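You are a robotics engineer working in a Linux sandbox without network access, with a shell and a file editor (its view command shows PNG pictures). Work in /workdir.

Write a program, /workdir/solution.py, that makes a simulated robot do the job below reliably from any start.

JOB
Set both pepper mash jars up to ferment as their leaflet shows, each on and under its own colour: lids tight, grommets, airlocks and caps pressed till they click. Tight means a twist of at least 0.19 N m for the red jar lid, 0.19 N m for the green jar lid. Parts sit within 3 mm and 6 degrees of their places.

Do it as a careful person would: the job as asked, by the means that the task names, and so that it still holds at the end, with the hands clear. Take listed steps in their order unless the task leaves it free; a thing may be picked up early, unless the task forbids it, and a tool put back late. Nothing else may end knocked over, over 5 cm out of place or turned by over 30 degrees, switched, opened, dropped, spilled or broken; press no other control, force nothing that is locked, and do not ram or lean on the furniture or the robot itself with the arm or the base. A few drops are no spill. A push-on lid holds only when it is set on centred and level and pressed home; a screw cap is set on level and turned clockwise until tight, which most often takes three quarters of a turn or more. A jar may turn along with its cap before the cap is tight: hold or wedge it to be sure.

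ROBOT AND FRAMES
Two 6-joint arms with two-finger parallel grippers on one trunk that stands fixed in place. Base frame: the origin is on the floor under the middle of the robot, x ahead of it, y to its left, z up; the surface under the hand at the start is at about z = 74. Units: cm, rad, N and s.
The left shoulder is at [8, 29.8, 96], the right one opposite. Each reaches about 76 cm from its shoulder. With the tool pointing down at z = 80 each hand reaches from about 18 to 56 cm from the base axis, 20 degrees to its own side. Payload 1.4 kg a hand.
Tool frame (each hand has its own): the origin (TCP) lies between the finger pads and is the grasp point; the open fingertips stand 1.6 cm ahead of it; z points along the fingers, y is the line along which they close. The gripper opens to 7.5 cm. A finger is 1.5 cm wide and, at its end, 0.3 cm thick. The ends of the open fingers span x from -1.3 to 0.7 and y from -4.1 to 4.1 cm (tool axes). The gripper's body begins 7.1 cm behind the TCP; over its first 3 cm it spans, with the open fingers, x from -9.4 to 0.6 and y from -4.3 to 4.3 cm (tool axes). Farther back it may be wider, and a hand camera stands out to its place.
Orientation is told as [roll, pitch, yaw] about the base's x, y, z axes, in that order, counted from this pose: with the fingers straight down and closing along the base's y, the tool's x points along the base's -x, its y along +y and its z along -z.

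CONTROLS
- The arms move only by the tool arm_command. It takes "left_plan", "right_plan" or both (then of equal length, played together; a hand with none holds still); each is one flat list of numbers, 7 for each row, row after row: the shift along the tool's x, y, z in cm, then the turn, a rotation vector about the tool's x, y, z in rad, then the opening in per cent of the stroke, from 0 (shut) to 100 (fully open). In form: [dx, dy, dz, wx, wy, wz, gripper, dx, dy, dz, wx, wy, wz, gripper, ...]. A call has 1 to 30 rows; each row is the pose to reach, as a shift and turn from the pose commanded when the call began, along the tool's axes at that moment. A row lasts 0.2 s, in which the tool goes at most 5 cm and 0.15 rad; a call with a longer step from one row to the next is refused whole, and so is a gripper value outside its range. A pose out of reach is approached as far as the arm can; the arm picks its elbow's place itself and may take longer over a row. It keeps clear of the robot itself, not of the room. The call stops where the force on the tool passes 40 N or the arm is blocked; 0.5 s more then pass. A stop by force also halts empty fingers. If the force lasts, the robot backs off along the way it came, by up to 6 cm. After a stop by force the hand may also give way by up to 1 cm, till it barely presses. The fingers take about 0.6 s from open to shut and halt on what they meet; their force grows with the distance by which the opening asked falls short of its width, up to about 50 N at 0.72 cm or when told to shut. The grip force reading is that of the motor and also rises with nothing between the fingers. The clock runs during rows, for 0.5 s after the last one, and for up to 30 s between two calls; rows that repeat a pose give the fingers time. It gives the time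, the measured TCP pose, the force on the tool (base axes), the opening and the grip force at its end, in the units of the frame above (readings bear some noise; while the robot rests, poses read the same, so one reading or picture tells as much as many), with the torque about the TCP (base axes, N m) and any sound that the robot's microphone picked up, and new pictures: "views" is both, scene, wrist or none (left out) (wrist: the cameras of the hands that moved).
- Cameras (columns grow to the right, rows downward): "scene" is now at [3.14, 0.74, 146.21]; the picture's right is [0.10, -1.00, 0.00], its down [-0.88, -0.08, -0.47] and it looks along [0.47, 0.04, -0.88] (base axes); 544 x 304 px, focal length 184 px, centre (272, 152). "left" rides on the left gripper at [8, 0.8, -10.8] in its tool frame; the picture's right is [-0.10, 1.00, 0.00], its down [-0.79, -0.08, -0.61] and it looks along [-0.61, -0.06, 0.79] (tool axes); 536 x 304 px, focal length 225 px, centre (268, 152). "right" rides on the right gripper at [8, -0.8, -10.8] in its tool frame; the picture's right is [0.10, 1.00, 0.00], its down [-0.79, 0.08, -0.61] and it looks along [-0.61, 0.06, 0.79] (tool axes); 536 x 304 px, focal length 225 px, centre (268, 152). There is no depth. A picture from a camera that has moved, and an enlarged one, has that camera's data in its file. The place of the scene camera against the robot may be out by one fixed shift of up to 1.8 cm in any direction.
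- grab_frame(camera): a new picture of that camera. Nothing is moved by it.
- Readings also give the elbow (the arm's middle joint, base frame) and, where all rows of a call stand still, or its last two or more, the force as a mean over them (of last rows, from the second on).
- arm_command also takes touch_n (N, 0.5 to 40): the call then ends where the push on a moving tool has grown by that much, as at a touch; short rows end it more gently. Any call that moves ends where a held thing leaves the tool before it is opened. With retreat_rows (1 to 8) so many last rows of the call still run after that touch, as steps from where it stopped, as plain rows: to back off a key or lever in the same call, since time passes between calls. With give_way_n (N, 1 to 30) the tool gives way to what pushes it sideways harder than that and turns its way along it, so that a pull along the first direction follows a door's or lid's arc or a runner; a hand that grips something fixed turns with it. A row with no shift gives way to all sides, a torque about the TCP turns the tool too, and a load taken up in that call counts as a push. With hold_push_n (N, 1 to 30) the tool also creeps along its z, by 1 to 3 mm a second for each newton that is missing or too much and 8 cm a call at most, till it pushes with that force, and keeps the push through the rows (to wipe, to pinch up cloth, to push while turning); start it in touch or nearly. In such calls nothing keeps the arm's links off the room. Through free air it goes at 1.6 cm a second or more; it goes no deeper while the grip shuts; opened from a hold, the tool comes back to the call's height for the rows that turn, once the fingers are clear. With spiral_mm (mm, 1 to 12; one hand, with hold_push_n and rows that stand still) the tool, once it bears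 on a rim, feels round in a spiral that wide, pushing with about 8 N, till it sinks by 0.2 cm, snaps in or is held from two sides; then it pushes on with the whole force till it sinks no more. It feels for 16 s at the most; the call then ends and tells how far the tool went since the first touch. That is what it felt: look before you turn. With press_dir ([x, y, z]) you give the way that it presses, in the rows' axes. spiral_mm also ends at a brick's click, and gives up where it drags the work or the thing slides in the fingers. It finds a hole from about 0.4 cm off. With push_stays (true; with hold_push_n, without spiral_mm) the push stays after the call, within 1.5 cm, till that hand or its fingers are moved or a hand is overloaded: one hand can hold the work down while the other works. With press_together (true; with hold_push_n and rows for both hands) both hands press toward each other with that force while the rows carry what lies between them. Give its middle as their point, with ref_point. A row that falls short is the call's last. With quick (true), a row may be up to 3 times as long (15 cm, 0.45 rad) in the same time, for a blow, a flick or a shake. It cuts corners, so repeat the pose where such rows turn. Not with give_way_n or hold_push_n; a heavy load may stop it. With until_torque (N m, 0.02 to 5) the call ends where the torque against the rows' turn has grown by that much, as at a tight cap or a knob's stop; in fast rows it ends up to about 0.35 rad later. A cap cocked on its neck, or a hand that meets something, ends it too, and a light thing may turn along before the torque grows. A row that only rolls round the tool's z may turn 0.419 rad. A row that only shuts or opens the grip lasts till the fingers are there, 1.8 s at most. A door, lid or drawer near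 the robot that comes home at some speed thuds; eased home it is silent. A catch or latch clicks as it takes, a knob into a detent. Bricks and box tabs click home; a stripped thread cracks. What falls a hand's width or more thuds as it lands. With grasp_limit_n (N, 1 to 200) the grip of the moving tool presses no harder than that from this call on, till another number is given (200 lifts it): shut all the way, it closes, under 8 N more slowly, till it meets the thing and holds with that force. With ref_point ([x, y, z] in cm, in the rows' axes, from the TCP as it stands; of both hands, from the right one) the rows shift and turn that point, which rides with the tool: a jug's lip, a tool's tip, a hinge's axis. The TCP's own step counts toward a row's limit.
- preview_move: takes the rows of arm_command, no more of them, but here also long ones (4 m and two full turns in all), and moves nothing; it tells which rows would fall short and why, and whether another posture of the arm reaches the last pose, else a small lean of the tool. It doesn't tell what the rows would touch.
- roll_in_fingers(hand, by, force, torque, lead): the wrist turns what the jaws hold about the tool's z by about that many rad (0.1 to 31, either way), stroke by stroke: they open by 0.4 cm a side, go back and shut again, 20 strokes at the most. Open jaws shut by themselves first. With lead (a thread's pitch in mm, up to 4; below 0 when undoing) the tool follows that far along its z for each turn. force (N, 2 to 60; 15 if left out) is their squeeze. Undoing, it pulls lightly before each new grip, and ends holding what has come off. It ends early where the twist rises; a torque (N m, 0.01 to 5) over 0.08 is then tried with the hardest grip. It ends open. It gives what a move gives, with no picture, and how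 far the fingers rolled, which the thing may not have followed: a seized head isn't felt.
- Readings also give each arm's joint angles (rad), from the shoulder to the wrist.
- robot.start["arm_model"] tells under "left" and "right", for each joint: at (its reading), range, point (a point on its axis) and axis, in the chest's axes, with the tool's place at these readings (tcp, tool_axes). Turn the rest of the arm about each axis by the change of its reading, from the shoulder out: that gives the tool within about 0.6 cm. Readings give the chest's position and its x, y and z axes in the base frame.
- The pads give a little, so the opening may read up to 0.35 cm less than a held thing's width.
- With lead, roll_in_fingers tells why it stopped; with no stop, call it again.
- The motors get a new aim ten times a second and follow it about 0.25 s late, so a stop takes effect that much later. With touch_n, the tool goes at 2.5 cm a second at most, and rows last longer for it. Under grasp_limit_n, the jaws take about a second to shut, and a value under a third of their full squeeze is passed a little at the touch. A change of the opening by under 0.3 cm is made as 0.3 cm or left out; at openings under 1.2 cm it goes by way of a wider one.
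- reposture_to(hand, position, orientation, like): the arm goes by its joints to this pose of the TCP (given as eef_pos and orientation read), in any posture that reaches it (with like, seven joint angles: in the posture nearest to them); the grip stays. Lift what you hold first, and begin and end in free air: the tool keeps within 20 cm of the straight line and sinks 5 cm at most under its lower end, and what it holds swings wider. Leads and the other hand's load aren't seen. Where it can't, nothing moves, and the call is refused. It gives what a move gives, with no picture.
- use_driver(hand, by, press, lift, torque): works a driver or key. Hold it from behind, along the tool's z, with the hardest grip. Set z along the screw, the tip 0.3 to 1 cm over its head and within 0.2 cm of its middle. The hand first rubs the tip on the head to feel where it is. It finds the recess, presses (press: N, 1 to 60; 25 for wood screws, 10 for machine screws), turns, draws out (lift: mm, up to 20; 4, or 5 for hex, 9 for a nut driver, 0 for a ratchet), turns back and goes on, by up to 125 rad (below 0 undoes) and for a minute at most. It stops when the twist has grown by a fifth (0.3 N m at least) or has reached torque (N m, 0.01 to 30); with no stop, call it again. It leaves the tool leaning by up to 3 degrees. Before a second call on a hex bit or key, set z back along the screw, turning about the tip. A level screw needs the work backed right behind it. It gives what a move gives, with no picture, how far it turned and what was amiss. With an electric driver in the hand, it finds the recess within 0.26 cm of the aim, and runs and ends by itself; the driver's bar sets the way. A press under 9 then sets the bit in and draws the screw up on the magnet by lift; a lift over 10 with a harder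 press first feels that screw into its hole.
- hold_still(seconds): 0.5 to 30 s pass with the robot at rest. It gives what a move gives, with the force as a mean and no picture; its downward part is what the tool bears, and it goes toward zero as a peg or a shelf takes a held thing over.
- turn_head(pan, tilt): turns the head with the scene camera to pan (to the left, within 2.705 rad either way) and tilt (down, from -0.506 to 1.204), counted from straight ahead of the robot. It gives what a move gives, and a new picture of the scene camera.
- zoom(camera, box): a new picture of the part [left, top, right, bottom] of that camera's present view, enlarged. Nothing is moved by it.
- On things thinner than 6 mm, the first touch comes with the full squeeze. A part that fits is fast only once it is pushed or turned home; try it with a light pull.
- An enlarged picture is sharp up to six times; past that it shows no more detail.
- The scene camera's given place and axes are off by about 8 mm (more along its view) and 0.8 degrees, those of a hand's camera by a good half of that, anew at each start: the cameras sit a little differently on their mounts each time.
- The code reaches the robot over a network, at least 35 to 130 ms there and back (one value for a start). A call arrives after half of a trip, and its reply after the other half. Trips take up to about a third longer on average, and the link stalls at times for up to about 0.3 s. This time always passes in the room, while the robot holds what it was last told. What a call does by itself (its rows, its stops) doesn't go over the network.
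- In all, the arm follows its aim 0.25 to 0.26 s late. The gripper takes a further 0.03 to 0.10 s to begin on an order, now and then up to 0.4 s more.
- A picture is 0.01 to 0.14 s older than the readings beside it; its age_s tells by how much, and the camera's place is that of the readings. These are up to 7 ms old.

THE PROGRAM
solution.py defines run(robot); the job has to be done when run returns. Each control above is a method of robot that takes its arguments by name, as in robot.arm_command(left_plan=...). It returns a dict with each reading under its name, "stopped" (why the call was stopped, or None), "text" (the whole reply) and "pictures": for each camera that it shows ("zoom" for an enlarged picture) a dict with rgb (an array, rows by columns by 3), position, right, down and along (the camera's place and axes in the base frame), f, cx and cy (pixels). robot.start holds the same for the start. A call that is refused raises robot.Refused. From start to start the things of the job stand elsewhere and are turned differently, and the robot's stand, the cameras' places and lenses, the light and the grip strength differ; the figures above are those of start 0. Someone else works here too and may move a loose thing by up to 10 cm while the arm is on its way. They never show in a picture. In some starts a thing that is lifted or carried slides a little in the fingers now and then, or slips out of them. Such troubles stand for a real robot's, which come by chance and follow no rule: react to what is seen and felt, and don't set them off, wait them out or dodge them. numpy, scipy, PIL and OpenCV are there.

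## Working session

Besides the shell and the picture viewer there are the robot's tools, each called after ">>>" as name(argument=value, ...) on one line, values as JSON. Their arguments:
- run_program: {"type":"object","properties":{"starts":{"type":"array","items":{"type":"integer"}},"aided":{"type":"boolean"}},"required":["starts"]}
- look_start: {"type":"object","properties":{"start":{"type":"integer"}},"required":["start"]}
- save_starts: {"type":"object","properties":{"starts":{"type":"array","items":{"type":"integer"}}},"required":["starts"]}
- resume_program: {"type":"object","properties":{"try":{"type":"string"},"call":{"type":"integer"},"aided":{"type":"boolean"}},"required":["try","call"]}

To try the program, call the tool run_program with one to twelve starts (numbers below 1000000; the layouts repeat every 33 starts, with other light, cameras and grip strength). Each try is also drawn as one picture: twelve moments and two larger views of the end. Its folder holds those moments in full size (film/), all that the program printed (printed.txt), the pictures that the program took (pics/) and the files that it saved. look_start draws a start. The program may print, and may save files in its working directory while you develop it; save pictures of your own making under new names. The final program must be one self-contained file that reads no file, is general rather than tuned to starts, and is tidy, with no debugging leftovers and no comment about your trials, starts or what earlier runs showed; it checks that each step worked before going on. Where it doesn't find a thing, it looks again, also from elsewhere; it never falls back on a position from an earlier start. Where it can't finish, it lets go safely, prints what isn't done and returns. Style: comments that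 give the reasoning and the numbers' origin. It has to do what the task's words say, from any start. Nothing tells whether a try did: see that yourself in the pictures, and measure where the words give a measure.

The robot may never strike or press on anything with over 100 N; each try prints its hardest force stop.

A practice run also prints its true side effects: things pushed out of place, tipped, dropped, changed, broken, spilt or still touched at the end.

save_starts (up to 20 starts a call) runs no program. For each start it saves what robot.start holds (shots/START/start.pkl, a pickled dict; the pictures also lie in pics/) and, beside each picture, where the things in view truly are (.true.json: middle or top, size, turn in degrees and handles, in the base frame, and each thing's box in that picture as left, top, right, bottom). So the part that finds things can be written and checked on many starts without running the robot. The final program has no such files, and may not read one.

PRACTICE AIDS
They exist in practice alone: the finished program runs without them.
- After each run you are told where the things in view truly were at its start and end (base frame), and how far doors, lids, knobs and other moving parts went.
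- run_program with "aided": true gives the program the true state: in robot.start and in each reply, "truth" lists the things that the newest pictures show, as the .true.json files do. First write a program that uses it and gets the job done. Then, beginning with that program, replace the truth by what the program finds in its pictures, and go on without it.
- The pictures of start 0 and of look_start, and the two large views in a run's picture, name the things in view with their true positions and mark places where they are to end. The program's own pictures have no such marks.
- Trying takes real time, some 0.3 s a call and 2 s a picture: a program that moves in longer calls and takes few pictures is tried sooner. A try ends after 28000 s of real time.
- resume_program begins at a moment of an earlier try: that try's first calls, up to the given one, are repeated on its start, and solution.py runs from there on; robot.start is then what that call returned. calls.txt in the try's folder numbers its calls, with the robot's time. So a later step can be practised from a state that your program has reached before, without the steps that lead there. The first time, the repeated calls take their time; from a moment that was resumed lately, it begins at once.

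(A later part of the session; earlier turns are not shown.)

```bash
cd /workdir && ls && wc -l src/*.py && ls runs | tail -8 && cat ex.sh mk.sh && cat tmp/e9.py
```

```text
base0.py
bp.py
dev.py
ex.sh
kin.py
kin0.py
lay.py
mk.sh
mock.py
mont.py
old
ov.py
pics
plot.py
py
rect.py
runs
shots
solution.py
src
start0
tmp
    13 src/a_head.py
   142 src/b_kin.py
   117 src/c_shapes.py
   123 src/d_belief.py
   310 src/e_vision.py
   160 src/f_survey.py
   244 src/g_hand.py
   270 src/h_bench.py
   164 src/i_grips.py
   185 src/j_job.py
   285 src/k_fit.py
    63 src/l_run.py
  2076 total
025_start8
025_start9
026_start10
026_start12
026_start14
026_start6
026_start8
026_start9
cat dev.py $1 | grep -v "^from mont" > solution.py
cat src/*.py tmp/devtools.py > dev.py
import traceback
def wrapm(cls,name,after):
    f=getattr(cls,name)
    def g(s,*a,**k):
        c=SPY[0].calls;r=f(s,*a,**k);after(s,r,SPY[0].calls-c,*a);return r
    setattr(cls,name,g)
def rep(tag,w,m=None):
    seat,hand=w.seat,w.hand;part=seat.part
    d=(inverse(seat.at(0))@part.pose);e=part.middle-seat.at(0)[:3,3];tp,th=truth_of(part),truth_of(seat.host);s=''
    if tp and th and m is not None:
        o=carry(frame(turn(2,np.radians(th['yaw']))),seat.centre[:3,3]);s='| true %s z %.2f tilt %s/%s'%((np.array(tp['centre'])-th['centre']-o)[:2],tp['foot_top_z'][0]-th['foot_top_z'][0],tp['tilt'],th['tilt'])
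        if part.kind=='lid': s+=' yaw %d %d'%(tp['yaw'],th['yaw'])
    log('  %s t%.0f est %s z %.2f tilt %.1f %s'%(tag,SPY[0].clock,e[:2],d[2,3] if not hand.held and m is not None else w.height,seat.miss()[2],s),'' if m is None else '#%d met %.2f %.2f'%(NV[0],m.get(part,-1),m.get(seat.host,-1)))
W=[None];TWIST=[0]
def lean_of(h): return np.degrees(np.arccos(-h[2,2]))
wrapm(Fitting,'__init__',lambda s,r,c,*a:(W.__setitem__(0,s),log('==',s.seat.colour,s.seat.kind,'t%.0f'%SPY[0].clock,'call',SPY[0].calls)))
wrapm(Fitting,'choose_spin',lambda s,r,c,*a:log('  at seat',s.hand.name,'lean %.0f'%lean_of(s.hold),'gap',s.hand.gap,'stroke %.0f'%np.degrees(s.stroke),'r %.0f'%np.linalg.norm(s.seat.at(0)[:2,3]-YAW_AXIS[:2]*[1,s.hand.side])))
wrapm(Fitting,'look',lambda s,r,c,*a:rep('look',s,r))
wrapm(Hand,'sink',lambda s,r,c,*a:W[0] and W[0].hand is s and W[0].seat.part and rep('sunk(aim %d, %d) %s'%(AIM[0],c,r),W[0]))
AIM=[0];wrapm(Hand,'take_aim',lambda s,r,c,*a:AIM.__setitem__(0,c))
wrapm(Fitting,'push',lambda s,r,c,*a:log('    push',a[0],'z %.2f'%s.height))
TW=[];wrapm(Fitting,'twist',lambda s,r,c,*a:TW.append(r) if not TW or TW[-1]!=r else 0)
_rel=Fitting.release
def rel(s):
    if TW: log('    twist',' '.join('%d'%(100*x) for x in TW),'z %.2f'%s.height);TW.clear()
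    if s.seat.kind=='weight':
        s.bench.robot.grab_frame(camera=s.hand.name);rep('before release',s,{})
    _rel(s)
Fitting.release=rel
_pick=pick_up
def pick_up(bench,hand,part,grip,hold):
    log('  pick',part.name,part.middle,hand.name,np.array(plan_move.last),'#%d'%NV[0])
    if part.kind=='jar' and TWIST[0]: hold=spun(np.eye(4),np.radians(TWIST[0]))@hold;TWIST[0]*=-1
    _pick(bench,hand,part,grip,hold)
    t=truth_of(part)
    if part.kind=='jar' and t: log('    jar yaw-hand lifted: est %.1f true %.1f'%(wrap(yaw_of(part.pose[:,0])-yaw_of(hand.pose[:,1]),90),wrap(t['yaw']-yaw_of(hand.pose[:,1]),90)))
    log('    picked gap',hand.gap,'hold err',offset_from(inverse(part.local),hold,PINCH)*[1,1,1,57,57,57],'t%.0f'%SPY[0].clock)
_co=close_on
def yaw_of(R): return np.degrees(np.arctan2(R[1],R[0]))
def close_on(hand,part,grip):
    t=truth_of(part)
    if part.kind=='jar' and t: log('    jar yaw-hand: est %.1f true %.1f'%(wrap(yaw_of(part.pose[:,0])-yaw_of(hand.pose[:,1]),90),wrap(t['yaw']-yaw_of(hand.pose[:,1]),90)))
    _co(hand,part,grip)
_fs=follow_slide
def follow_slide(views,part):
    a=part.local;r=_fs(views,part)
    if r: log('    SLID #%d'%(NV[0]+1),offset_from(part.local,a,PINCH)*[1,1,1,57,57,57])
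    return r
_see=see
def see(bench,hand,*things,**k):
    n=NV[0];m=_see(bench,hand,*things,**k)
    if NV[0]>n+1: log('    second look #%d'%NV[0],[round(m.get(t,-1),2) for t in things])
    return m
_fp=fit_part
def fit_part(b,seat):
    try: _fp(b,seat)
    except (Trouble,Overload) as e:
        log('TROUBLE',e,'#%d'%NV[0],'call',SPY[0].calls,[f.name for f in traceback.extract_tb(e.__traceback__) if f.name!='g'][2:]);raise
wrapm(Bench,'survey',lambda s,r,c,*a:log('survey #%d t%.0f missing'%(NV[0],SPY[0].clock),[p.name for p in s.parts if p not in s.known]))
def tb(s,r,c,*a): log('bearings #%d'%NV[0],'table',s.table.pose[:2,3],'stand err',[(p.middle-truth_of(p)['centre'])[:2] for p in s.known if p.kind=='stand' and truth_of(p)],[np.degrees(h.error[:6]).round(1) for h in s.hands])
wrapm(Bench,'take_bearings',tb)
_run=run
def run(robot):
    try: _run(Spy(robot));log('END t%.0f'%SPY[0].clock)
    except Exception: log('CRASH',traceback.format_exc())
_sa=set_aside
def set_aside(bench,part):
    log('== aside',part.name,'t%.0f'%SPY[0].clock,'call',SPY[0].calls)
    try: _sa(bench,part)
    except (Trouble,Overload) as e: log('TROUBLE',e,'#%d'%NV[0]);raise
```

```bash
cd /workdir && cat src/l_run.py src/j_job.py
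```

```text
# ---------------------------------------------------------------------------
# The job
# ---------------------------------------------------------------------------

TRIES = 6  # for each step


def free_hands(bench, seat):
    """After a step has broken off: leaves a held part in its seat or on the table, and backs away."""
    for hand in bench.hands:
        part = hand.held
        if part:
            hand.grip(0, hand.grasp.squeeze)
            if hand.dropped or hand.gap < 0.4 * hand.grasp.width:
                let_go(hand, bench.table, np.zeros(6), by=2.5)
                bench.known.remove(part)
            elif part is seat.part and seat.has_taken():
                let_go(hand, seat.host, spread(0.1, 0.2, 2, 1))
            else:
                withdraw(hand)
                put_down(bench, hand, free_spots(bench, part))
        if bench.clearance(hand, hand.angles[None], hand.gap)[0] < 1.0:
            withdraw(hand)


def start_afresh(bench, seat):
    """Gets the hands empty and clear and checks the table. Tells whether that has worked."""
    for _ in range(3):
        try:
            free_hands(bench, seat)
            bench.survey()
            return True
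        except (Trouble, Overload) as trouble:
            print(f"While backing off: {trouble}")
    return False


def run(robot):
    bench = Bench(robot)
    seats = {}
    for kind, host, *heights in STEPS:
        for colour in ("red", "green"):
            seats[kind, colour] = Seat(colour, seats.get((host, colour), bench.stand), kind, *heights)
    stuck = set()  # the jars at which a step has failed for good
    for seat in seats.values():
        while not seat.done and seat.colour not in stuck:
            try:
                if seat.failures < 2:
                    clear_the_way(bench)
                fit_part(bench, seat)
            except (Trouble, Overload) as trouble:
                print(f"{seat.colour} {seat.kind}: {trouble}")
                seat.failures += 1
                if not start_afresh(bench, seat):
                    stuck = {"red", "green"}
                if seat.failures == TRIES:
                    stuck.add(seat.colour)
    start_afresh(bench, seat)
    for seat in seats.values():
        if not seat.done:
            print(f"Not done: the {seat.kind} of the {seat.colour} jar")


# ---------------------------------------------------------------------------
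# Picking a part up and putting it down
# ---------------------------------------------------------------------------

SEEN = 0.25  # the least share of met edges for a thing that is where it is thought to be
JAR_WEIGHT = 2.9  # N, from how far the joints give under it; the other parts are too light to tell


def has_slid(hand):
    """Less than this is made up for by the aim; more calls for a new grip."""
    slide = offset_from(hand.held.local, inverse(hand.taken), carry(hand.taken, PINCH))
    return np.linalg.norm(slide[:3]) > 0.8 or abs(slide[4]) > np.radians(12)


def see(bench, hand, part, *host, wide=False):
    """Looks at the part and its host, and once more with a wider search if one doesn't show.

    The glass of a jar may hardly show, so the stand bears witness for a jar that is in it.
    """
    witnesses = [thing.parent if thing.kind == "jar" else thing for thing in host]
    for attempt in range(2):
        met = bench.look(hand, part, *host, wide=wide or attempt > 0)
        missing = [thing for thing in [part] + witnesses if met.get(thing, SEEN) < SEEN]
        if not missing:
            if hand.held and has_slid(hand):
                raise Trouble(f"the {part.name} has slid in the fingers")
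            return met
        for thing in missing:
            if thing is part and not bench.loose(part):
                bench.belief.loosen(part, spread(0.4, 0.3, 4, 6))
            else:
                bench.belief.loosen(bench.stack(thing)[0], spread(0.8, 0, 0, 5))
    raise Trouble(f"the {missing[0].name} is not where it should be")


def lookout(bench, hand, part, tool):
    """A pose back from the grip that shows the whole part, with the fingers higher than any loose jar.

    It is as like the grip as may be, since the errors of the joints change with the posture.
    """
    outward = (part.middle - YAW_AXIS * [1, hand.side, 1])[:2]
    plain = tool_pose(tool[:3, 3], np.arctan2(*outward[::-1]), np.radians([20, 50]))
    turned = np.concatenate([[tool]] + [between(tool, pose, [0.3, 0.6, 1.0]) for pose in plain])
    poses = np.concatenate([shift(z=up) @ turned @ shift(z=-back) for back in (7, 10, 13, 16) for up in (0, 2, 4, 6)])
    q, margin = hand.reach(poses)
    room = bench.clearance(hand, q, hand.opening)
    view = View(hand.picture, hand.camera)
    skin = carry(hand.pose @ inverse(poses) @ part.pose, part.shape.skin())  # as it would stand before the camera
    score = np.minimum(margin / 0.15, 1) + np.minimum(room / 2.5, 1) + np.minimum(poses[:, 2, 3] - 86, 0) / 6
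    score += 3 * view.inside(view.project(skin), 15).mean(1) - 9 * ((margin < 0.03) | (room < 0.3))
    score -= np.linalg.norm(poses[:, :3, 3] - tool[:3, 3], axis=1) / 50 + np.linalg.norm(poses[:, :3, :3] - tool[:3, :3], axis=(1, 2))
    return poses[np.argmax(score)]


def close_on(hand, part, grip):
    hand.grip(0, min(grip.squeeze, 6))  # under 8 N the fingers close slowly and jolt nothing
    if grip.squeeze > 6:
        hand.grip(0, grip.squeeze)
    pinched, closing = carry(part.pose, grip.height * UP), hand.pose[:3, 1]
    pose, skew, extra = part.pose, 0.0, 0.15 * grip.width
    if grip.skews.any():
        # A barrel that is taken askew turns square to the pads as far as the gap tells; they are 2 cm wide.
        skew = wrap(np.arctan2(pose[1, 2], pose[0, 2]) - np.arctan2(closing[1], closing[0]) - np.pi / 2, np.pi)
        widest = grip.width * (1 / np.cos(skew) - 1) + 2.0 * abs(np.tan(skew))
        pose = nudged(pose, np.r_[np.zeros(5), -skew * np.clip(1 - (hand.gap - grip.width) / widest, 0, 1)], pinched)
        extra += widest
    if not 0.6 * grip.width < hand.gap < grip.width + extra:
        hand.grip(grip.opening)
        raise Trouble(f"the fingers missed the {part.name}")
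    centred = frame(p=closing * (closing @ (hand.pose[:3, 3] - pinched))) @ pose
    part.put(hand, centred, np.r_[0.15, 0.05, 0.15, np.radians([1.5, 2.5, 1.5]) + 0.2 * abs(skew)])
    hand.held, hand.grasp, hand.taken, hand.dropped = part, grip, inverse(part.local), False


def pick_up(bench, hand, part, grip, hold):
    bench.make_way(hand)
    hand.opening = grip.opening
    bench.travel(hand, lookout(bench, hand, part, part.pose @ hold))
    bench.belief.loosen(part, spread(0.15, 0, 0, 2))
    see(bench, hand, part, wide=True)
    # Someone may have moved it meanwhile, so it is looked at before the fingers come down beside it.
    tips = carry(part.pose @ hold, finger_points(grip.opening))[..., 2].min()
    for over in (carry(part.pose, part.shape.skin())[:, 2].max() + 0.7 - tips, 0.7):
        tool, spare = shift(z=over) @ part.pose @ hold, [bench.top] + bench.stack(part)
        if over == 0.7 or ease(bench, hand, tool, grip.opening, spare) > 0:
            bench.travel(hand, tool, spare)
            see(bench, hand, part)
    hand.take_aim(part.pose @ hold, PINCH, 0.7, within=0.08)
    hand.sink(PINCH, carry(part.pose @ hold, PINCH)[2], within=0.12, stride=0.45)
    close_on(hand, part, grip)
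    hand.load = JAR_WEIGHT * (part.kind == "jar")
    hand.glide(shift(z=2.5) @ hand.pose, speed=5)
    see(bench, hand, part)


def let_go(hand, parent, sigma, by=1.3):
    part = hand.held
    pose = part.pose
    hand.held, hand.load = None, 0.0
    hand.grip(hand.grasp.width + by)
    part.put(parent, pose, sigma)


def withdraw(hand):
    hand.glide(shift(z=2.0) @ hand.pose @ shift(z=-1.5), speed=6)


def put_down(bench, hand, spots):
    """Puts the held part down at the one of the spots that suits the hand best.

    One that has swung far in the fingers may have to be set on its edge and tip the last bit.
    """
    part, opening = hand.held, hand.grasp.width + 1.3
    poses = spun(spots[:, None], SPINS).reshape(-1, 4, 4)
    skin, fingers = carry(part.local, part.shape.skin()), finger_points(opening).reshape(-1, 3)
    for hold in between(inverse(part.local), hand.taken, [0, 0.4, 0.7, 1]):
        tools = poses @ hold
        bottom, tips = ((tools[:, 2, :3] @ points.T).min(1) for points in (skin, fingers))
        tools[:, 2, 3] = TABLE_Z - np.minimum(bottom, tips - 0.15)
        fall = np.maximum(bottom - tips + 0.15, 0)
        score = ease(bench, hand, tools, opening, [bench.top]) * np.exp(-fall / 0.3) * (fall < 2.5)
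        if score.max() > 0:
            break
    else:
        raise Trouble(f"there is no place to put the {part.name} down")
    tool, pose = tools[np.argmax(score)], poses[np.argmax(score)]
    bench.travel(hand, shift(z=2.0) @ tool)
    bench.look(hand, part, wide=True)
    points = np.r_[carry(part.local, part.shape.skin()), fingers]
    lowest = points[np.argmin(points @ hand.pose[2, :3])]
    hand.glide(shift(z=TABLE_Z + 0.5 - carry(tool, lowest)[2]) @ tool, speed=4)
    hand.load = 0.0
    hand.sink(lowest, TABLE_Z - 0.25, within=0.15, stride=0.4)
    pose[:2, 3] = part.pose[:2, 3]
    let_go(hand, bench.table, np.zeros(6))
    part.put(bench.table, pose, spread(0.3, 0.02, 0.2, 6))
    withdraw(hand)


def movable(bench):
    return [part for part in bench.known if part.kind in STANDING and bench.loose(part)]


def set_aside(bench, part):
    hand, grip, hold, spot = plan_move(bench, part, None)
    pick_up(bench, hand, part, grip, hold)
    put_down(bench, hand, spot[None])


def clear_the_way(bench):
    """Parts that the finished jars would cut off are fetched out while that can still be done."""
    for part in movable(bench):
        with bench.imagine(more=bench.to_come):
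            later = pick_ease(bench, part)
        if part.kind != "jar" and later < 0.2 and pick_ease(bench, part) > max(1.5 * later, 0):
            set_aside(bench, part)


def make_room(bench, part):
    """Sets aside a neighbour that keeps the fingers from the part."""
    for other in sorted(movable(bench), key=lambda other: np.linalg.norm(other.middle - part.middle))[:5]:
        with bench.imagine(less=[other]):
            helps = other is not part and pick_ease(bench, part) > 0
        if helps and pick_ease(bench, other) > 0:
            return set_aside(bench, other)


def fetch(bench, seat):
    """Gives a hand that holds the part for the seat in such a way that it reaches the seat."""
    for _ in range(4):
        parts = [part for part in bench.known if part.kind == seat.kind and part.colour in (seat.colour, None)
                 and (bench.loose(part) or part is seat.part)]
        if not parts:
            raise Trouble(f"no {seat.kind} is to be seen")
        part = min(parts, key=lambda part: np.linalg.norm(part.middle - seat.at(0)[:3, 3]) + 99 * (pick_ease(bench, part) <= 0))
        if pick_ease(bench, part) <= 0:
            make_room(bench, part)
        hand, grip, hold, spot = plan_move(bench, part, seat, shun=0.4 * seat.failures)
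        pick_up(bench, hand, part, grip, hold)
        if spot is None:
            return hand
        put_down(bench, hand, spot[None])
    raise Trouble(f"no grip on the {part.name} reaches its place")
```

>>> run_program(starts=[9,14,15,16,17,18,19,33,34,35,40,44], aided=true)

```text
start 9: the program ran to its end; ended at 1075 s after 972 calls; force stops 0; side effects: none; picture: runs/027_start9/film.png
truly, at the start (base frame, cm): jar stand middle [58.0, -1.9, 75.6], turned -97.0 degrees; red mash jar middle [62.7, 23.2, 78.6], turned 2.0 degrees; glass weight middle [41.3, -5.9, 75.1], turned 159.0 degrees; white airlock bell middle [36.3, 15.4, 75.5], turned -54.0 degrees; green mash jar middle [51.5, -24.5, 78.6], turned -94.0 degrees; glass weight middle [34.0, -6.4, 75.1], turned 172.0 degrees; white airlock bell middle [41.8, 3.1, 75.5], turned -79.0 degrees; red jar lid middle [45.2, 28.0, 74.9], turned 99.0 degrees; red grommet middle [36.3, 35.8, 74.8], turned -99.0 degrees; red airlock middle [78.7, 30.1, 75.7], turned -125.0 degrees; red airlock cap middle [37.1, 23.2, 74.8], turned 61.0 degrees; green jar lid middle [42.3, -20.3, 74.9], turned -71.0 degrees; green grommet middle [39.0, 10.8, 74.8], turned 85.0 degrees; green airlock middle [71.1, -22.8, 75.7], turned -6.0 degrees; green airlock cap middle [45.6, 8.4, 74.8], turned -174.0 degrees; airlock rack middle [59.0, 33.5, 75.2], turned -90.0 degrees
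truly, at the end (base frame, cm): jar stand middle [58.0, -1.9, 75.6], turned -97.0 degrees; red mash jar middle [59.3, 3.8, 79.8], turned -9.0 degrees; glass weight middle [59.4, 3.8, 82.1], turned 163.0 degrees; green mash jar middle [58.0, -7.7, 79.8], turned -99.0 degrees; glass weight middle [57.8, -7.8, 82.1], turned 138.0 degrees; white airlock bell middle [59.3, 3.8, 88.7], turned -68.0 degrees; red jar lid middle [59.3, 3.8, 83.9], turned -60.0 degrees; red grommet middle [59.3, 3.8, 85.0], turned -176.0 degrees; red airlock middle [59.3, 3.8, 87.5], turned -91.0 degrees; red airlock cap middle [59.3, 3.8, 90.8], turned 59.0 degrees; green jar lid middle [58.0, -7.7, 83.9], turned -177.0 degrees; green grommet middle [58.0, -7.7, 85.0], turned 62.0 degrees; green airlock middle [58.0, -7.7, 87.5], turned 36.0 degrees; green airlock cap middle [58.0, -7.7, 90.8], turned 168.0 degrees
green jar: the green jar is not where it should be

start 14: the program ran to its end; ended at 1040 s after 963 calls; force stops 0; side effects: none; picture: runs/027_start14/film.png
truly, at the start (base frame, cm): jar stand middle [55.4, 10.0, 75.6], turned -90.0 degrees; red mash jar middle [46.5, 36.0, 78.6], turned -2.0 degrees; glass weight middle [37.6, 35.7, 75.1], turned -80.0 degrees; white airlock bell middle [70.0, 40.5, 75.5], turned 47.0 degrees; green mash jar middle [37.5, -13.8, 78.6], turned 49.0 degrees; glass weight middle [73.2, -16.7, 75.1], turned -170.0 degrees; white airlock bell middle [64.4, 8.7, 75.5], turned -155.0 degrees; red jar lid middle [39.5, 1.8, 74.9], turned -140.0 degrees; red grommet middle [40.0, 27.9, 74.8], turned -66.0 degrees; red airlock middle [41.9, 45.0, 75.7], turned 140.0 degrees; red airlock cap middle [50.2, 43.7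, 74.8], turned -53.0 degrees; green jar lid middle [44.1, 16.2, 74.9], turned 4.0 degrees; green grommet middle [35.0, -6.0, 74.8], turned 86.0 degrees; green airlock middle [49.0, -14.6, 75.7], turned 76.0 degrees; green airlock cap middle [58.5, -8.1, 74.8], turned 160.0 degrees; airlock rack middle [59.0, 38.5, 75.2], turned -90.0 degrees
truly, at the end (base frame, cm): jar stand middle [55.4, 10.0, 75.6], turned -90.0 degrees; red mash jar middle [56.1, 15.8, 79.8], turned -2.0 degrees; glass weight middle [56.0, 15.7, 82.1], turned -112.0 degrees; green mash jar middle [56.0, 4.2, 79.8], turned 88.0 degrees; glass weight middle [55.9, 4.0, 82.1], turned -171.0 degrees; red jar lid middle [56.1, 15.8, 83.9], turned 123.0 degrees; red grommet middle [56.1, 15.8, 85.0], turned -76.0 degrees; red airlock middle [56.1, 15.8, 87.5], turned 162.0 degrees; red airlock cap middle [56.1, 15.8, 90.7], turned -129.0 degrees; green jar lid middle [56.0, 4.2, 83.9], turned -149.0 degrees; green grommet middle [56.0, 4.2, 85.0], turned 116.0 degrees; green airlock middle [56.0, 4.2, 87.5], turned -179.0 degrees; green airlock cap middle [56.0, 4.2, 90.7], turned 163.0 degrees

start 15: the program ran to its end; ended at 1201 s after 1086 calls; force stops 0; side effects: none; picture: runs/027_start15/film.png
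truly, at the start (base frame, cm): jar stand middle [54.4, 5.2, 75.6], turned -114.0 degrees; red mash jar middle [60.6, 24.0, 78.6], turned -163.0 degrees; glass weight middle [52.0, 23.9, 75.1], turned 158.0 degrees; white airlock bell middle [41.1, 25.4, 75.5], turned 41.0 degrees; green mash jar middle [60.0, -15.5, 78.6], turned -104.0 degrees; glass weight middle [37.3, -24.4, 75.1], turned 75.0 degrees; white airlock bell middle [74.2, -18.7, 75.5], turned 91.0 degrees; red jar lid middle [38.5, 0.5, 74.9], turned -74.0 degrees; red grommet middle [35.4, 12.1, 74.8], turned 39.0 degrees; red airlock middle [48.3, 33.2, 75.7], turned 68.0 degrees; red airlock cap middle [40.0, 36.0, 74.8], turned 123.0 degrees; green jar lid middle [42.6, -15.0, 74.9], turned 33.0 degrees; green grommet middle [49.6, -16.8, 74.8], turned 98.0 degrees; green airlock middle [71.0, -26.2, 75.7], turned -177.0 degrees; green airlock cap middle [48.7, -24.9, 74.8], turned -157.0 degrees; airlock rack middle [59.0, 33.5, 75.2], turned -90.0 degrees
truly, at the end (base frame, cm): jar stand middle [54.4, 5.2, 75.6], turned -115.0 degrees; red mash jar middle [57.4, 10.2, 79.8], turned 153.0 degrees; glass weight middle [57.3, 10.2, 82.1], turned 127.0 degrees; green mash jar middle [52.6, -0.3, 79.8], turned -26.0 degrees; glass weight middle [52.6, -0.2, 82.1], turned 85.0 degrees; white airlock bell middle [52.5, -0.3, 88.7], turned 125.0 degrees; red jar lid middle [57.4, 10.2, 83.9], turned 161.0 degrees; red grommet middle [57.4, 10.2, 85.0], turned 54.0 degrees; red airlock middle [57.4, 10.2, 87.5], turned 164.0 degrees; red airlock cap middle [57.4, 10.2, 90.7], turned 106.0 degrees; green jar lid middle [52.6, -0.3, 83.9], turned -88.0 degrees; green grommet middle [52.6,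 -0.3, 85.0], turned 113.0 degrees; green airlock middle [52.6, -0.3, 87.5], turned 176.0 degrees; green airlock cap middle [52.6, -0.3, 90.7], turned -124.0 degrees

start 16: the program ran to its end; ended at 1299 s after 1171 calls; force stops 0; side effects: none; picture: runs/027_start16/film.png
truly, at the start (base frame, cm): jar stand middle [58.2, 1.6, 75.6], turned -96.0 degrees; red mash jar middle [57.1, 24.5, 78.6], turned -140.0 degrees; glass weight middle [41.0, 37.9, 75.1], turned 82.0 degrees; white airlock bell middle [46.5, 40.1, 75.5], turned 71.0 degrees; green mash jar middle [41.6, -1.4, 78.6], turned -11.0 degrees; glass weight middle [57.5, -15.2, 75.1], turned 96.0 degrees; white airlock bell middle [47.2, -21.0, 75.5], turned 120.0 degrees; red jar lid middle [41.8, 20.1, 74.9], turned 107.0 degrees; red grommet middle [48.5, 8.8, 74.8], turned -84.0 degrees; red airlock middle [66.5, 34.4, 75.7], turned -68.0 degrees; red airlock cap middle [38.6, 29.7, 74.8], turned 70.0 degrees; green jar lid middle [39.2, -13.5, 74.9], turned 16.0 degrees; green grommet middle [47.8, -7.9, 74.8], turned 138.0 degrees; green airlock middle [68.9, -20.3, 75.7], turned -22.0 degrees; green airlock cap middle [38.7, -21.8, 74.8], turned -120.0 degrees; airlock rack middle [59.0, -23.5, 75.2], turned -90.0 degrees
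truly, at the end (base frame, cm): jar stand middle [58.2, 1.6, 75.6], turned -96.0 degrees; red mash jar middle [59.4, 7.4, 79.8], turned 173.0 degrees; glass weight middle [58.2, -4.2, 82.1], turned -1.0 degrees; green mash jar middle [58.2, -4.2, 79.8], turned -8.0 degrees; glass weight middle [59.2, 7.2, 82.1], turned 70.0 degrees; red jar lid middle [59.4, 7.4, 83.9], turned -20.0 degrees; red grommet middle [59.4, 7.4, 85.0], turned -94.0 degrees; red airlock middle [59.4, 7.4, 87.5], turned -177.0 degrees; red airlock cap middle [59.4, 7.4, 90.7], turned 8.0 degrees; green jar lid middle [58.2, -4.2, 83.9], turned -127.0 degrees; green grommet middle [58.2, -4.2, 85.0], turned 149.0 degrees; green airlock middle [58.2, -4.2, 87.5], turned -163.0 degrees; green airlock cap middle [58.2, -4.2, 90.8], turned -122.0 degrees

start 17: the program ran to its end; ended at 1402 s after 1322 calls; force stops 0; side effects: none; picture: runs/027_start17/film.png
truly, at the start (base frame, cm): jar stand middle [56.7, 8.2, 75.6], turned 90.0 degrees; glass weight middle [35.3, 32.3, 75.1], turned -147.0 degrees; white airlock bell middle [39.9, 6.1, 75.5], turned 57.0 degrees; green mash jar middle [37.1, -17.4, 78.6], turned 89.0 degrees; glass weight middle [58.2, -14.2, 75.1], turned -129.0 degrees; white airlock bell middle [52.3, -16.3, 75.5], turned 93.0 degrees; red jar lid middle [46.0, 22.0, 74.9], turned 105.0 degrees; red grommet middle [52.1, 37.6, 74.8], turned 104.0 degrees; red airlock middle [46.3, 30.2, 75.7], turned -155.0 degrees; red airlock cap middle [38.1, 14.6, 74.8], turned 42.0 degrees; green jar lid middle [45.8, 12.1, 74.9], turned -2.0 degrees; green grommet middle [46.0, -16.1, 74.8], turned 142.0 degrees; green airlock middle [44.3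, -9.3, 75.7], turned 144.0 degrees; green airlock cap middle [41.5, -0.9, 74.8], turned 173.0 degrees; airlock rack middle [59.0, -23.5, 75.2], turned -90.0 degrees; airlock leaflet middle [76.6, 5.7, 87.3], turned -89.0 degrees
truly, at the end (base frame, cm): jar stand middle [56.6, 8.3, 75.6], turned 86.0 degrees; red mash jar middle [55.6, 2.5, 79.8], turned 175.0 degrees; glass weight middle [56.3, 14.1, 82.1], turned 144.0 degrees; green mash jar middle [56.4, 14.1, 79.8], turned 85.0 degrees; glass weight middle [55.8, 2.6, 82.1], turned -113.0 degrees; red jar lid middle [55.6, 2.5, 83.9], turned -30.0 degrees; red grommet middle [55.6, 2.5, 85.0], turned 77.0 degrees; red airlock middle [55.6, 2.5, 87.5], turned -178.0 degrees; red airlock cap middle [55.6, 2.5, 90.7], turned 35.0 degrees; green jar lid middle [56.4, 14.1, 83.9], turned -151.0 degrees; green grommet middle [56.4, 14.1, 85.0], turned -160.0 degrees; green airlock middle [56.4, 14.1, 87.5], turned 175.0 degrees; green airlock cap middle [56.4, 14.1, 90.7], turned -162.0 degrees
red jar: the red jar has slid in the fingers
red lid: the red lid has slid in the fingers
red airlock: the fingers missed the red airlock
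red airlock: the fingers missed the red airlock

start 18: the program ran to its end; ended at 1060 s after 949 calls; force stops 0; side effects: none; picture: runs/027_start18/film.png
truly, at the start (base frame, cm): jar stand middle [54.2, 7.4, 75.6], turned -89.0 degrees; red mash jar middle [73.7, 32.8, 78.6], turned 0.0 degrees; white airlock bell middle [49.7, 22.0, 75.5], turned -7.0 degrees; green mash jar middle [49.2, -12.8, 78.6], turned -69.0 degrees; glass weight middle [66.8, -24.5, 75.1], turned 119.0 degrees; white airlock bell middle [57.5, -7.8, 75.5], turned 4.0 degrees; red jar lid middle [38.9, 21.7, 74.9], turned 85.0 degrees; red grommet middle [33.8, -15.0, 74.8], turned 54.0 degrees; red airlock middle [39.8, 39.0, 75.7], turned -40.0 degrees; red airlock cap middle [62.9, 24.3, 74.8], turned 173.0 degrees; green jar lid middle [40.1, -16.0, 74.9], turned -89.0 degrees; green grommet middle [38.2, 0.1, 74.8], turned 29.0 degrees; green airlock middle [64.1, -11.1, 75.7], turned 180.0 degrees; green airlock cap middle [44.4, -22.8, 74.8], turned 85.0 degrees; airlock rack middle [59.0, 33.5, 75.2], turned -90.0 degrees; airlock rack middle [59.0, -23.5, 75.2], turned -90.0 degrees
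truly, at the end (base frame, cm): jar stand middle [54.2, 7.4, 75.6], turned -89.0 degrees; red mash jar middle [54.7, 13.2, 79.8], turned -1.0 degrees; glass weight middle [54.5, 13.4, 82.1], turned 112.0 degrees; green mash jar middle [54.9, 1.6, 79.8], turned -91.0 degrees; glass weight middle [54.8, 1.6, 82.1], turned 157.0 degrees; white airlock bell middle [54.7, 1.6, 88.7], turned 4.0 degrees; red jar lid middle [54.7, 13.2, 83.9], turned -46.0 degrees; red grommet middle [54.7, 13.2, 85.0], turned 90.0 degrees; red airlock middle [54.7, 13.2, 87.5], turned 151.0 degrees; red airlock cap middle [54.7, 13.2, 90.7], turned 168.0 degrees; green jar lid middle [54.9, 1.6, 83.9], turned 128.0 degrees; green grommet middle [54.9, 1.6, 85.0], turned 44.0 degrees; green airlock middle [54.9, 1.6, 87.5], turned -144.0 degrees; green airlock cap middle [54.9, 1.6, 90.8], turned 110.0 degrees

start 19: the program ran to its end; ended at 1043 s after 937 calls; force stops 0; side effects: none; picture: runs/027_start19/film.png
truly, at the start (base frame, cm): jar stand middle [50.4, 10.0, 75.6], turned -90.0 degrees; red mash jar middle [50.1, 30.0, 78.6], turned -34.0 degrees; glass weight middle [33.4, 5.3, 75.1], turned -69.0 degrees; white airlock bell middle [33.0, 15.4, 75.5], turned -174.0 degrees; green mash jar middle [48.4, -8.6, 78.6], turned 145.0 degrees; glass weight middle [56.7, -8.7, 75.1], turned -118.0 degrees; white airlock bell middle [29.2, -10.1, 75.5], turned 175.0 degrees; red jar lid middle [36.5, -7.6, 74.9], turned 160.0 degrees; red grommet middle [37.0, 20.1, 74.8], turned -97.0 degrees; red airlock middle [39.1, 37.0, 75.7], turned 66.0 degrees; red airlock cap middle [64.1, 37.4, 74.8], turned -169.0 degrees; green jar lid middle [35.8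, -15.6, 74.9], turned -93.0 degrees; green grommet middle [59.0, 7.8, 74.8], turned -149.0 degrees; green airlock middle [70.9, -14.4, 75.7], turned -143.0 degrees; green airlock cap middle [39.1, 13.0, 74.8], turned -145.0 degrees; airlock rack middle [54.0, -18.5, 75.2], turned -90.0 degrees
truly, at the end (base frame, cm): jar stand middle [50.3, 10.0, 75.6], turned -89.0 degrees; red mash jar middle [50.9, 15.8, 79.8], turned -91.0 degrees; glass weight middle [50.8, 15.8, 82.1], turned -43.0 degrees; green mash jar middle [51.0, 4.2, 79.8], turned 178.0 degrees; glass weight middle [51.2, 4.3, 82.1], turned -132.0 degrees; red jar lid middle [50.9, 15.8, 83.9], turned 84.0 degrees; red grommet middle [50.9, 15.8, 85.0], turned -128.0 degrees; red airlock middle [50.9, 15.8, 87.5], turned 162.0 degrees; red airlock cap middle [50.9, 15.8, 90.8], turned -157.0 degrees; green jar lid middle [51.0, 4.2, 83.9], turned 175.0 degrees; green grommet middle [51.0, 4.2, 85.0], turned -102.0 degrees; green airlock middle [51.0, 4.2, 87.5], turned -178.0 degrees; green airlock cap middle [51.0, 4.2, 90.7], turned -167.0 degrees

start 33: the program ran to its end; ended at 1027 s after 952 calls; force stops 0; side effects: none; picture: runs/027_start33/film.png
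truly, at the start (base frame, cm): jar stand middle [46.2, 11.8, 75.6], turned 87.0 degrees; red mash jar middle [34.1, 22.0, 78.6], turned 52.0 degrees; glass weight middle [45.6, 44.8, 75.1], turned 57.0 degrees; white airlock bell middle [29.2, 38.4, 75.5], turned 110.0 degrees; green mash jar middle [57.9, 17.5, 78.6], turned -130.0 degrees; glass weight middle [39.8, -8.8, 75.1], turned 68.0 degrees; white airlock bell middle [59.0, 8.0, 75.5], turned -70.0 degrees; red jar lid middle [51.8, 28.4, 74.9], turned -168.0 degrees; red grommet middle [38.5, 31.2, 74.8], turned -100.0 degrees; red airlock middle [63.8, 38.6, 75.7], turned 127.0 degrees; red airlock cap middle [34.2, 11.1, 74.8], turned 139.0 degrees; green jar lid middle [32.4, -0.7, 74.9], turned 165.0 degrees; green grommet middle [56.7, 3.1, 74.8], turned 20.0 degrees; green airlock middle [45.6, -21.3, 75.7], turned -48.0 degrees; green airlock cap middle [31.5, -18.1, 74.8], turned -56.0 degrees; airlock rack middle [54.0, 38.5, 75.2], turned -90.0 degrees
truly, at the end (base frame, cm): jar stand middle [46.3, 11.8, 75.6], turned 87.0 degrees; red mash jar middle [45.3, 6.0, 79.8], turned -6.0 degrees; glass weight middle [45.8, 17.6, 82.1], turned -32.0 degrees; green mash jar middle [46.0, 17.6, 79.8], turned -95.0 degrees; glass weight middle [45.4, 6.0, 82.1], turned 81.0 degrees; red jar lid middle [45.3, 6.0, 83.9], turned -2.0 degrees; red grommet middle [45.3, 6.0, 85.0], turned -127.0 degrees; red airlock middle [45.3, 6.0, 87.5], turned 112.0 degrees; red airlock cap middle [45.4, 6.0, 90.8], turned 150.0 degrees; green jar lid middle [46.0, 17.6, 83.9], turned 77.0 degrees; green grommet middle [46.0, 17.6, 85.0], turned -14.0 degrees; green airlock middle [46.0, 17.6, 87.5], turned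 129.0 degrees; green airlock cap middle [46.0, 17.6, 90.7], turned 0.0 degrees
red jar: no room for the left hand
red grommet: the red grommet is not where it should be

start 34: the program ran to its end; ended at 979 s after 887 calls; force stops 0; side effects: none; picture: runs/027_start34/film.png
truly, at the start (base frame, cm): jar stand middle [50.4, 10.0, 75.6], turned -90.0 degrees; red mash jar middle [45.0, 42.5, 78.6], turned -30.0 degrees; glass weight middle [49.8, 30.0, 75.1], turned -74.0 degrees; white airlock bell middle [39.2, 8.7, 75.5], turned -26.0 degrees; green mash jar middle [50.3, -6.6, 78.6], turned -149.0 degrees; glass weight middle [39.0, 2.1, 75.1], turned 131.0 degrees; white airlock bell middle [33.2, -5.8, 75.5], turned -101.0 degrees; red jar lid middle [31.0, 5.4, 74.9], turned -171.0 degrees; red grommet middle [60.0, 12.8, 74.8], turned 67.0 degrees; red airlock middle [35.3, 30.6, 75.7], turned -98.0 degrees; red airlock cap middle [32.1, 44.2, 74.8], turned 80.0 degrees; green jar lid middle [39.4, -11.6, 74.9], turned 93.0 degrees; green airlock middle [43.2, -13.9, 75.7], turned -29.0 degrees; green airlock cap middle [32.2, -12.7, 74.8], turned -69.0 degrees; airlock rack middle [53.8, -19.1, 75.2], turned -91.0 degrees; airlock leaflet middle [73.6, 20.0, 87.3], turned -91.0 degrees
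truly, at the end (base frame, cm): jar stand middle [50.4, 10.0, 75.6], turned -90.0 degrees; red mash jar middle [51.0, 15.8, 79.8], turned -91.0 degrees; glass weight middle [50.8, 15.8, 82.1], turned -95.0 degrees; green mash jar middle [51.0, 4.2, 79.8], turned 178.0 degrees; glass weight middle [50.8, 4.4, 82.1], turned 169.0 degrees; red jar lid middle [51.0, 15.8, 83.9], turned 105.0 degrees; red grommet middle [51.0, 15.8, 85.0], turned 41.0 degrees; red airlock middle [51.0, 15.8, 87.5], turned 162.0 degrees; red airlock cap middle [51.0, 15.8, 90.7], turned -19.0 degrees; green jar lid middle [51.0, 4.2, 83.9], turned -23.0 degrees; green grommet middle [51.0, 4.2, 85.0], turned -82.0 degrees; green airlock middle [51.0, 4.2, 87.5], turned 121.0 degrees; green airlock cap middle [51.0, 4.2, 90.7], turned -37.0 degrees
green grommet: the green grommet is not where it should be

start 35: the program ran to its end; ended at 1138 s after 1031 calls; force stops 0; side effects: none; picture: runs/027_start35/film.png
truly, at the start (base frame, cm): jar stand middle [55.4, 15.0, 75.6], turned -90.0 degrees; red mash jar middle [43.7, 36.2, 78.6], turned -2.0 degrees; glass weight middle [63.3, 31.1, 75.1], turned -174.0 degrees; white airlock bell middle [52.5, 34.9, 75.5], turned -86.0 degrees; green mash jar middle [56.1, -4.7, 78.6], turned -34.0 degrees; glass weight middle [45.4, -13.5, 75.1], turned 52.0 degrees; white airlock bell middle [64.4, 7.0, 75.5], turned 130.0 degrees; red jar lid middle [43.6, 13.8, 74.9], turned 19.0 degrees; red grommet middle [46.1, 22.7, 74.8], turned 81.0 degrees; red airlock middle [46.5, 52.1, 75.7], turned 151.0 degrees; red airlock cap middle [35.8, 36.5, 74.8], turned 140.0 degrees; green jar lid middle [43.7, 5.2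, 74.9], turned 101.0 degrees; green grommet middle [37.1, 18.0, 74.8], turned -173.0 degrees; green airlock middle [61.6, -17.9, 75.7], turned -60.0 degrees; green airlock cap middle [35.7, 12.3, 74.8], turned 111.0 degrees; airlock rack middle [59.0, -13.5, 75.2], turned -89.0 degrees
truly, at the end (base frame, cm): jar stand middle [55.4, 15.0, 75.6], turned -90.0 degrees; red mash jar middle [56.1, 20.7, 79.8], turned -2.0 degrees; glass weight middle [55.8, 20.7, 82.1], turned 178.0 degrees; green mash jar middle [56.0, 9.1, 79.8], turned -2.0 degrees; glass weight middle [55.9, 9.2, 82.1], turned 79.0 degrees; red jar lid middle [56.1, 20.7, 83.9], turned -76.0 degrees; red grommet middle [56.1, 20.7, 85.0], turned 71.0 degrees; red airlock middle [56.1, 20.7, 87.5], turned 158.0 degrees; red airlock cap middle [56.1, 20.7, 90.7], turned 87.0 degrees; green jar lid middle [56.0, 9.1, 83.9], turned -53.0 degrees; green grommet middle [56.0, 9.1, 85.0], turned -162.0 degrees; green airlock middle [56.0, 9.1, 87.5], turned -148.0 degrees; green airlock cap middle [56.0, 9.1, 90.8], turned 128.0 degrees

start 40: the program ran to its end; ended at 1142 s after 989 calls; force stops 0; side effects: none; picture: runs/027_start40/film.png
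truly, at the start (base frame, cm): jar stand middle [49.6, 11.2, 75.6], turned -92.0 degrees; red mash jar middle [37.4, 41.8, 78.6], turned -160.0 degrees; glass weight middle [46.5, 29.8, 75.1], turned 62.0 degrees; white airlock bell middle [51.5, 45.2, 75.5], turned 78.0 degrees; green mash jar middle [51.1, -7.6, 78.6], turned 167.0 degrees; glass weight middle [31.8, -18.8, 75.1], turned -76.0 degrees; white airlock bell middle [48.0, -18.4, 75.5], turned -104.0 degrees; red jar lid middle [37.7, 7.7, 74.9], turned 180.0 degrees; red grommet middle [61.4, 31.5, 74.8], turned 104.0 degrees; red airlock middle [61.2, 23.3, 75.7], turned 96.0 degrees; red airlock cap middle [37.2, 15.1, 74.8], turned -58.0 degrees; green jar lid middle [32.0, -8.0, 74.9], turned -72.0 degrees; green grommet middle [29.9, 11.0, 74.8], turned 167.0 degrees; green airlock middle [38.7, -2.5, 75.7], turned 90.0 degrees; green airlock cap middle [40.4, -12.5, 74.8], turned -73.0 degrees; airlock rack middle [54.0, 38.5, 75.2], turned -90.0 degrees
truly, at the end (base frame, cm): jar stand middle [49.6, 11.2, 75.6], turned -92.0 degrees; red mash jar middle [50.4, 17.0, 79.8], turned 176.0 degrees; glass weight middle [50.3, 16.9, 82.1], turned 47.0 degrees; green mash jar middle [50.0, 5.4, 79.8], turned 176.0 degrees; glass weight middle [49.8, 5.4, 82.1], turned -28.0 degrees; red jar lid middle [50.4, 17.0, 83.9], turned 81.0 degrees; red grommet middle [50.4, 17.0, 85.0], turned 94.0 degrees; red airlock middle [50.4, 17.0, 87.5], turned 161.0 degrees; red airlock cap middle [50.4, 17.0, 90.7], turned -53.0 degrees; green jar lid middle [50.0, 5.4, 83.9], turned 173.0 degrees; green grommet middle [50.0, 5.4, 85.0], turned -158.0 degrees; green airlock middle [50.0, 5.4, 87.5],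 turned -168.0 degrees; green airlock cap middle [50.0, 5.4, 90.7], turned -44.0 degrees
red jar: the red jar is not where it should be
red grommet: the red grommet is not where it should be
green airlock: the green airlock has slid in the fingers

start 44: the program ran to its end; ended at 1306 s after 1239 calls; force stops 0; side effects: none; picture: runs/027_start44/film.png
truly, at the start (base frame, cm): jar stand middle [61.3, 5.5, 75.6], turned -83.0 degrees; red mash jar middle [64.6, 23.5, 78.6], turned -70.0 degrees; glass weight middle [44.6, 0.5, 75.1], turned 90.0 degrees; white airlock bell middle [56.1, 27.2, 75.5], turned -72.0 degrees; green mash jar middle [55.1, -23.3, 78.6], turned -103.0 degrees; glass weight middle [41.5, -24.9, 75.1], turned -56.0 degrees; white airlock bell middle [41.7, -17.7, 75.5], turned 11.0 degrees; red jar lid middle [43.0, 14.3, 74.9], turned 75.0 degrees; red grommet middle [41.2, -9.4, 74.8], turned -140.0 degrees; red airlock middle [45.3, 24.8, 75.7], turned -178.0 degrees; red airlock cap middle [46.9, 34.9, 74.8], turned -20.0 degrees; green jar lid middle [54.2, -14.2, 74.9], turned -52.0 degrees; green grommet middle [49.0, -6.2, 74.8], turned 74.0 degrees; green airlock middle [71.4, -19.2, 75.7], turned 38.0 degrees; green airlock cap middle [67.5, -13.7, 74.8], turned -163.0 degrees; airlock rack middle [64.0, 33.5, 75.2], turned -90.0 degrees
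truly, at the end (base frame, cm): jar stand middle [61.3, 5.5, 75.6], turned -83.0 degrees; red mash jar middle [61.2, 11.3, 79.8], turned -85.0 degrees; glass weight middle [61.0, 11.4, 82.1], turned 113.0 degrees; green mash jar middle [62.6, -0.2, 79.8], turned -84.0 degrees; glass weight middle [62.7, 0.0, 82.1], turned -29.0 degrees; red jar lid middle [61.2, 11.3, 83.9], turned -63.0 degrees; red grommet middle [61.2, 11.3, 85.0], turned -108.0 degrees; red airlock middle [61.2, 11.3, 87.5], turned 151.0 degrees; red airlock cap middle [61.2, 11.3, 90.8], turned -46.0 degrees; green jar lid middle [62.6, -0.2, 83.9], turned 158.0 degrees; green grommet middle [62.6, -0.2, 85.0], turned 69.0 degrees; green airlock middle [62.6, -0.2, 87.5], turned 32.0 degrees; green airlock cap middle [62.6, -0.2, 90.8], turned -111.0 degrees
green cap: the hand can't get at the place of the green cap
```

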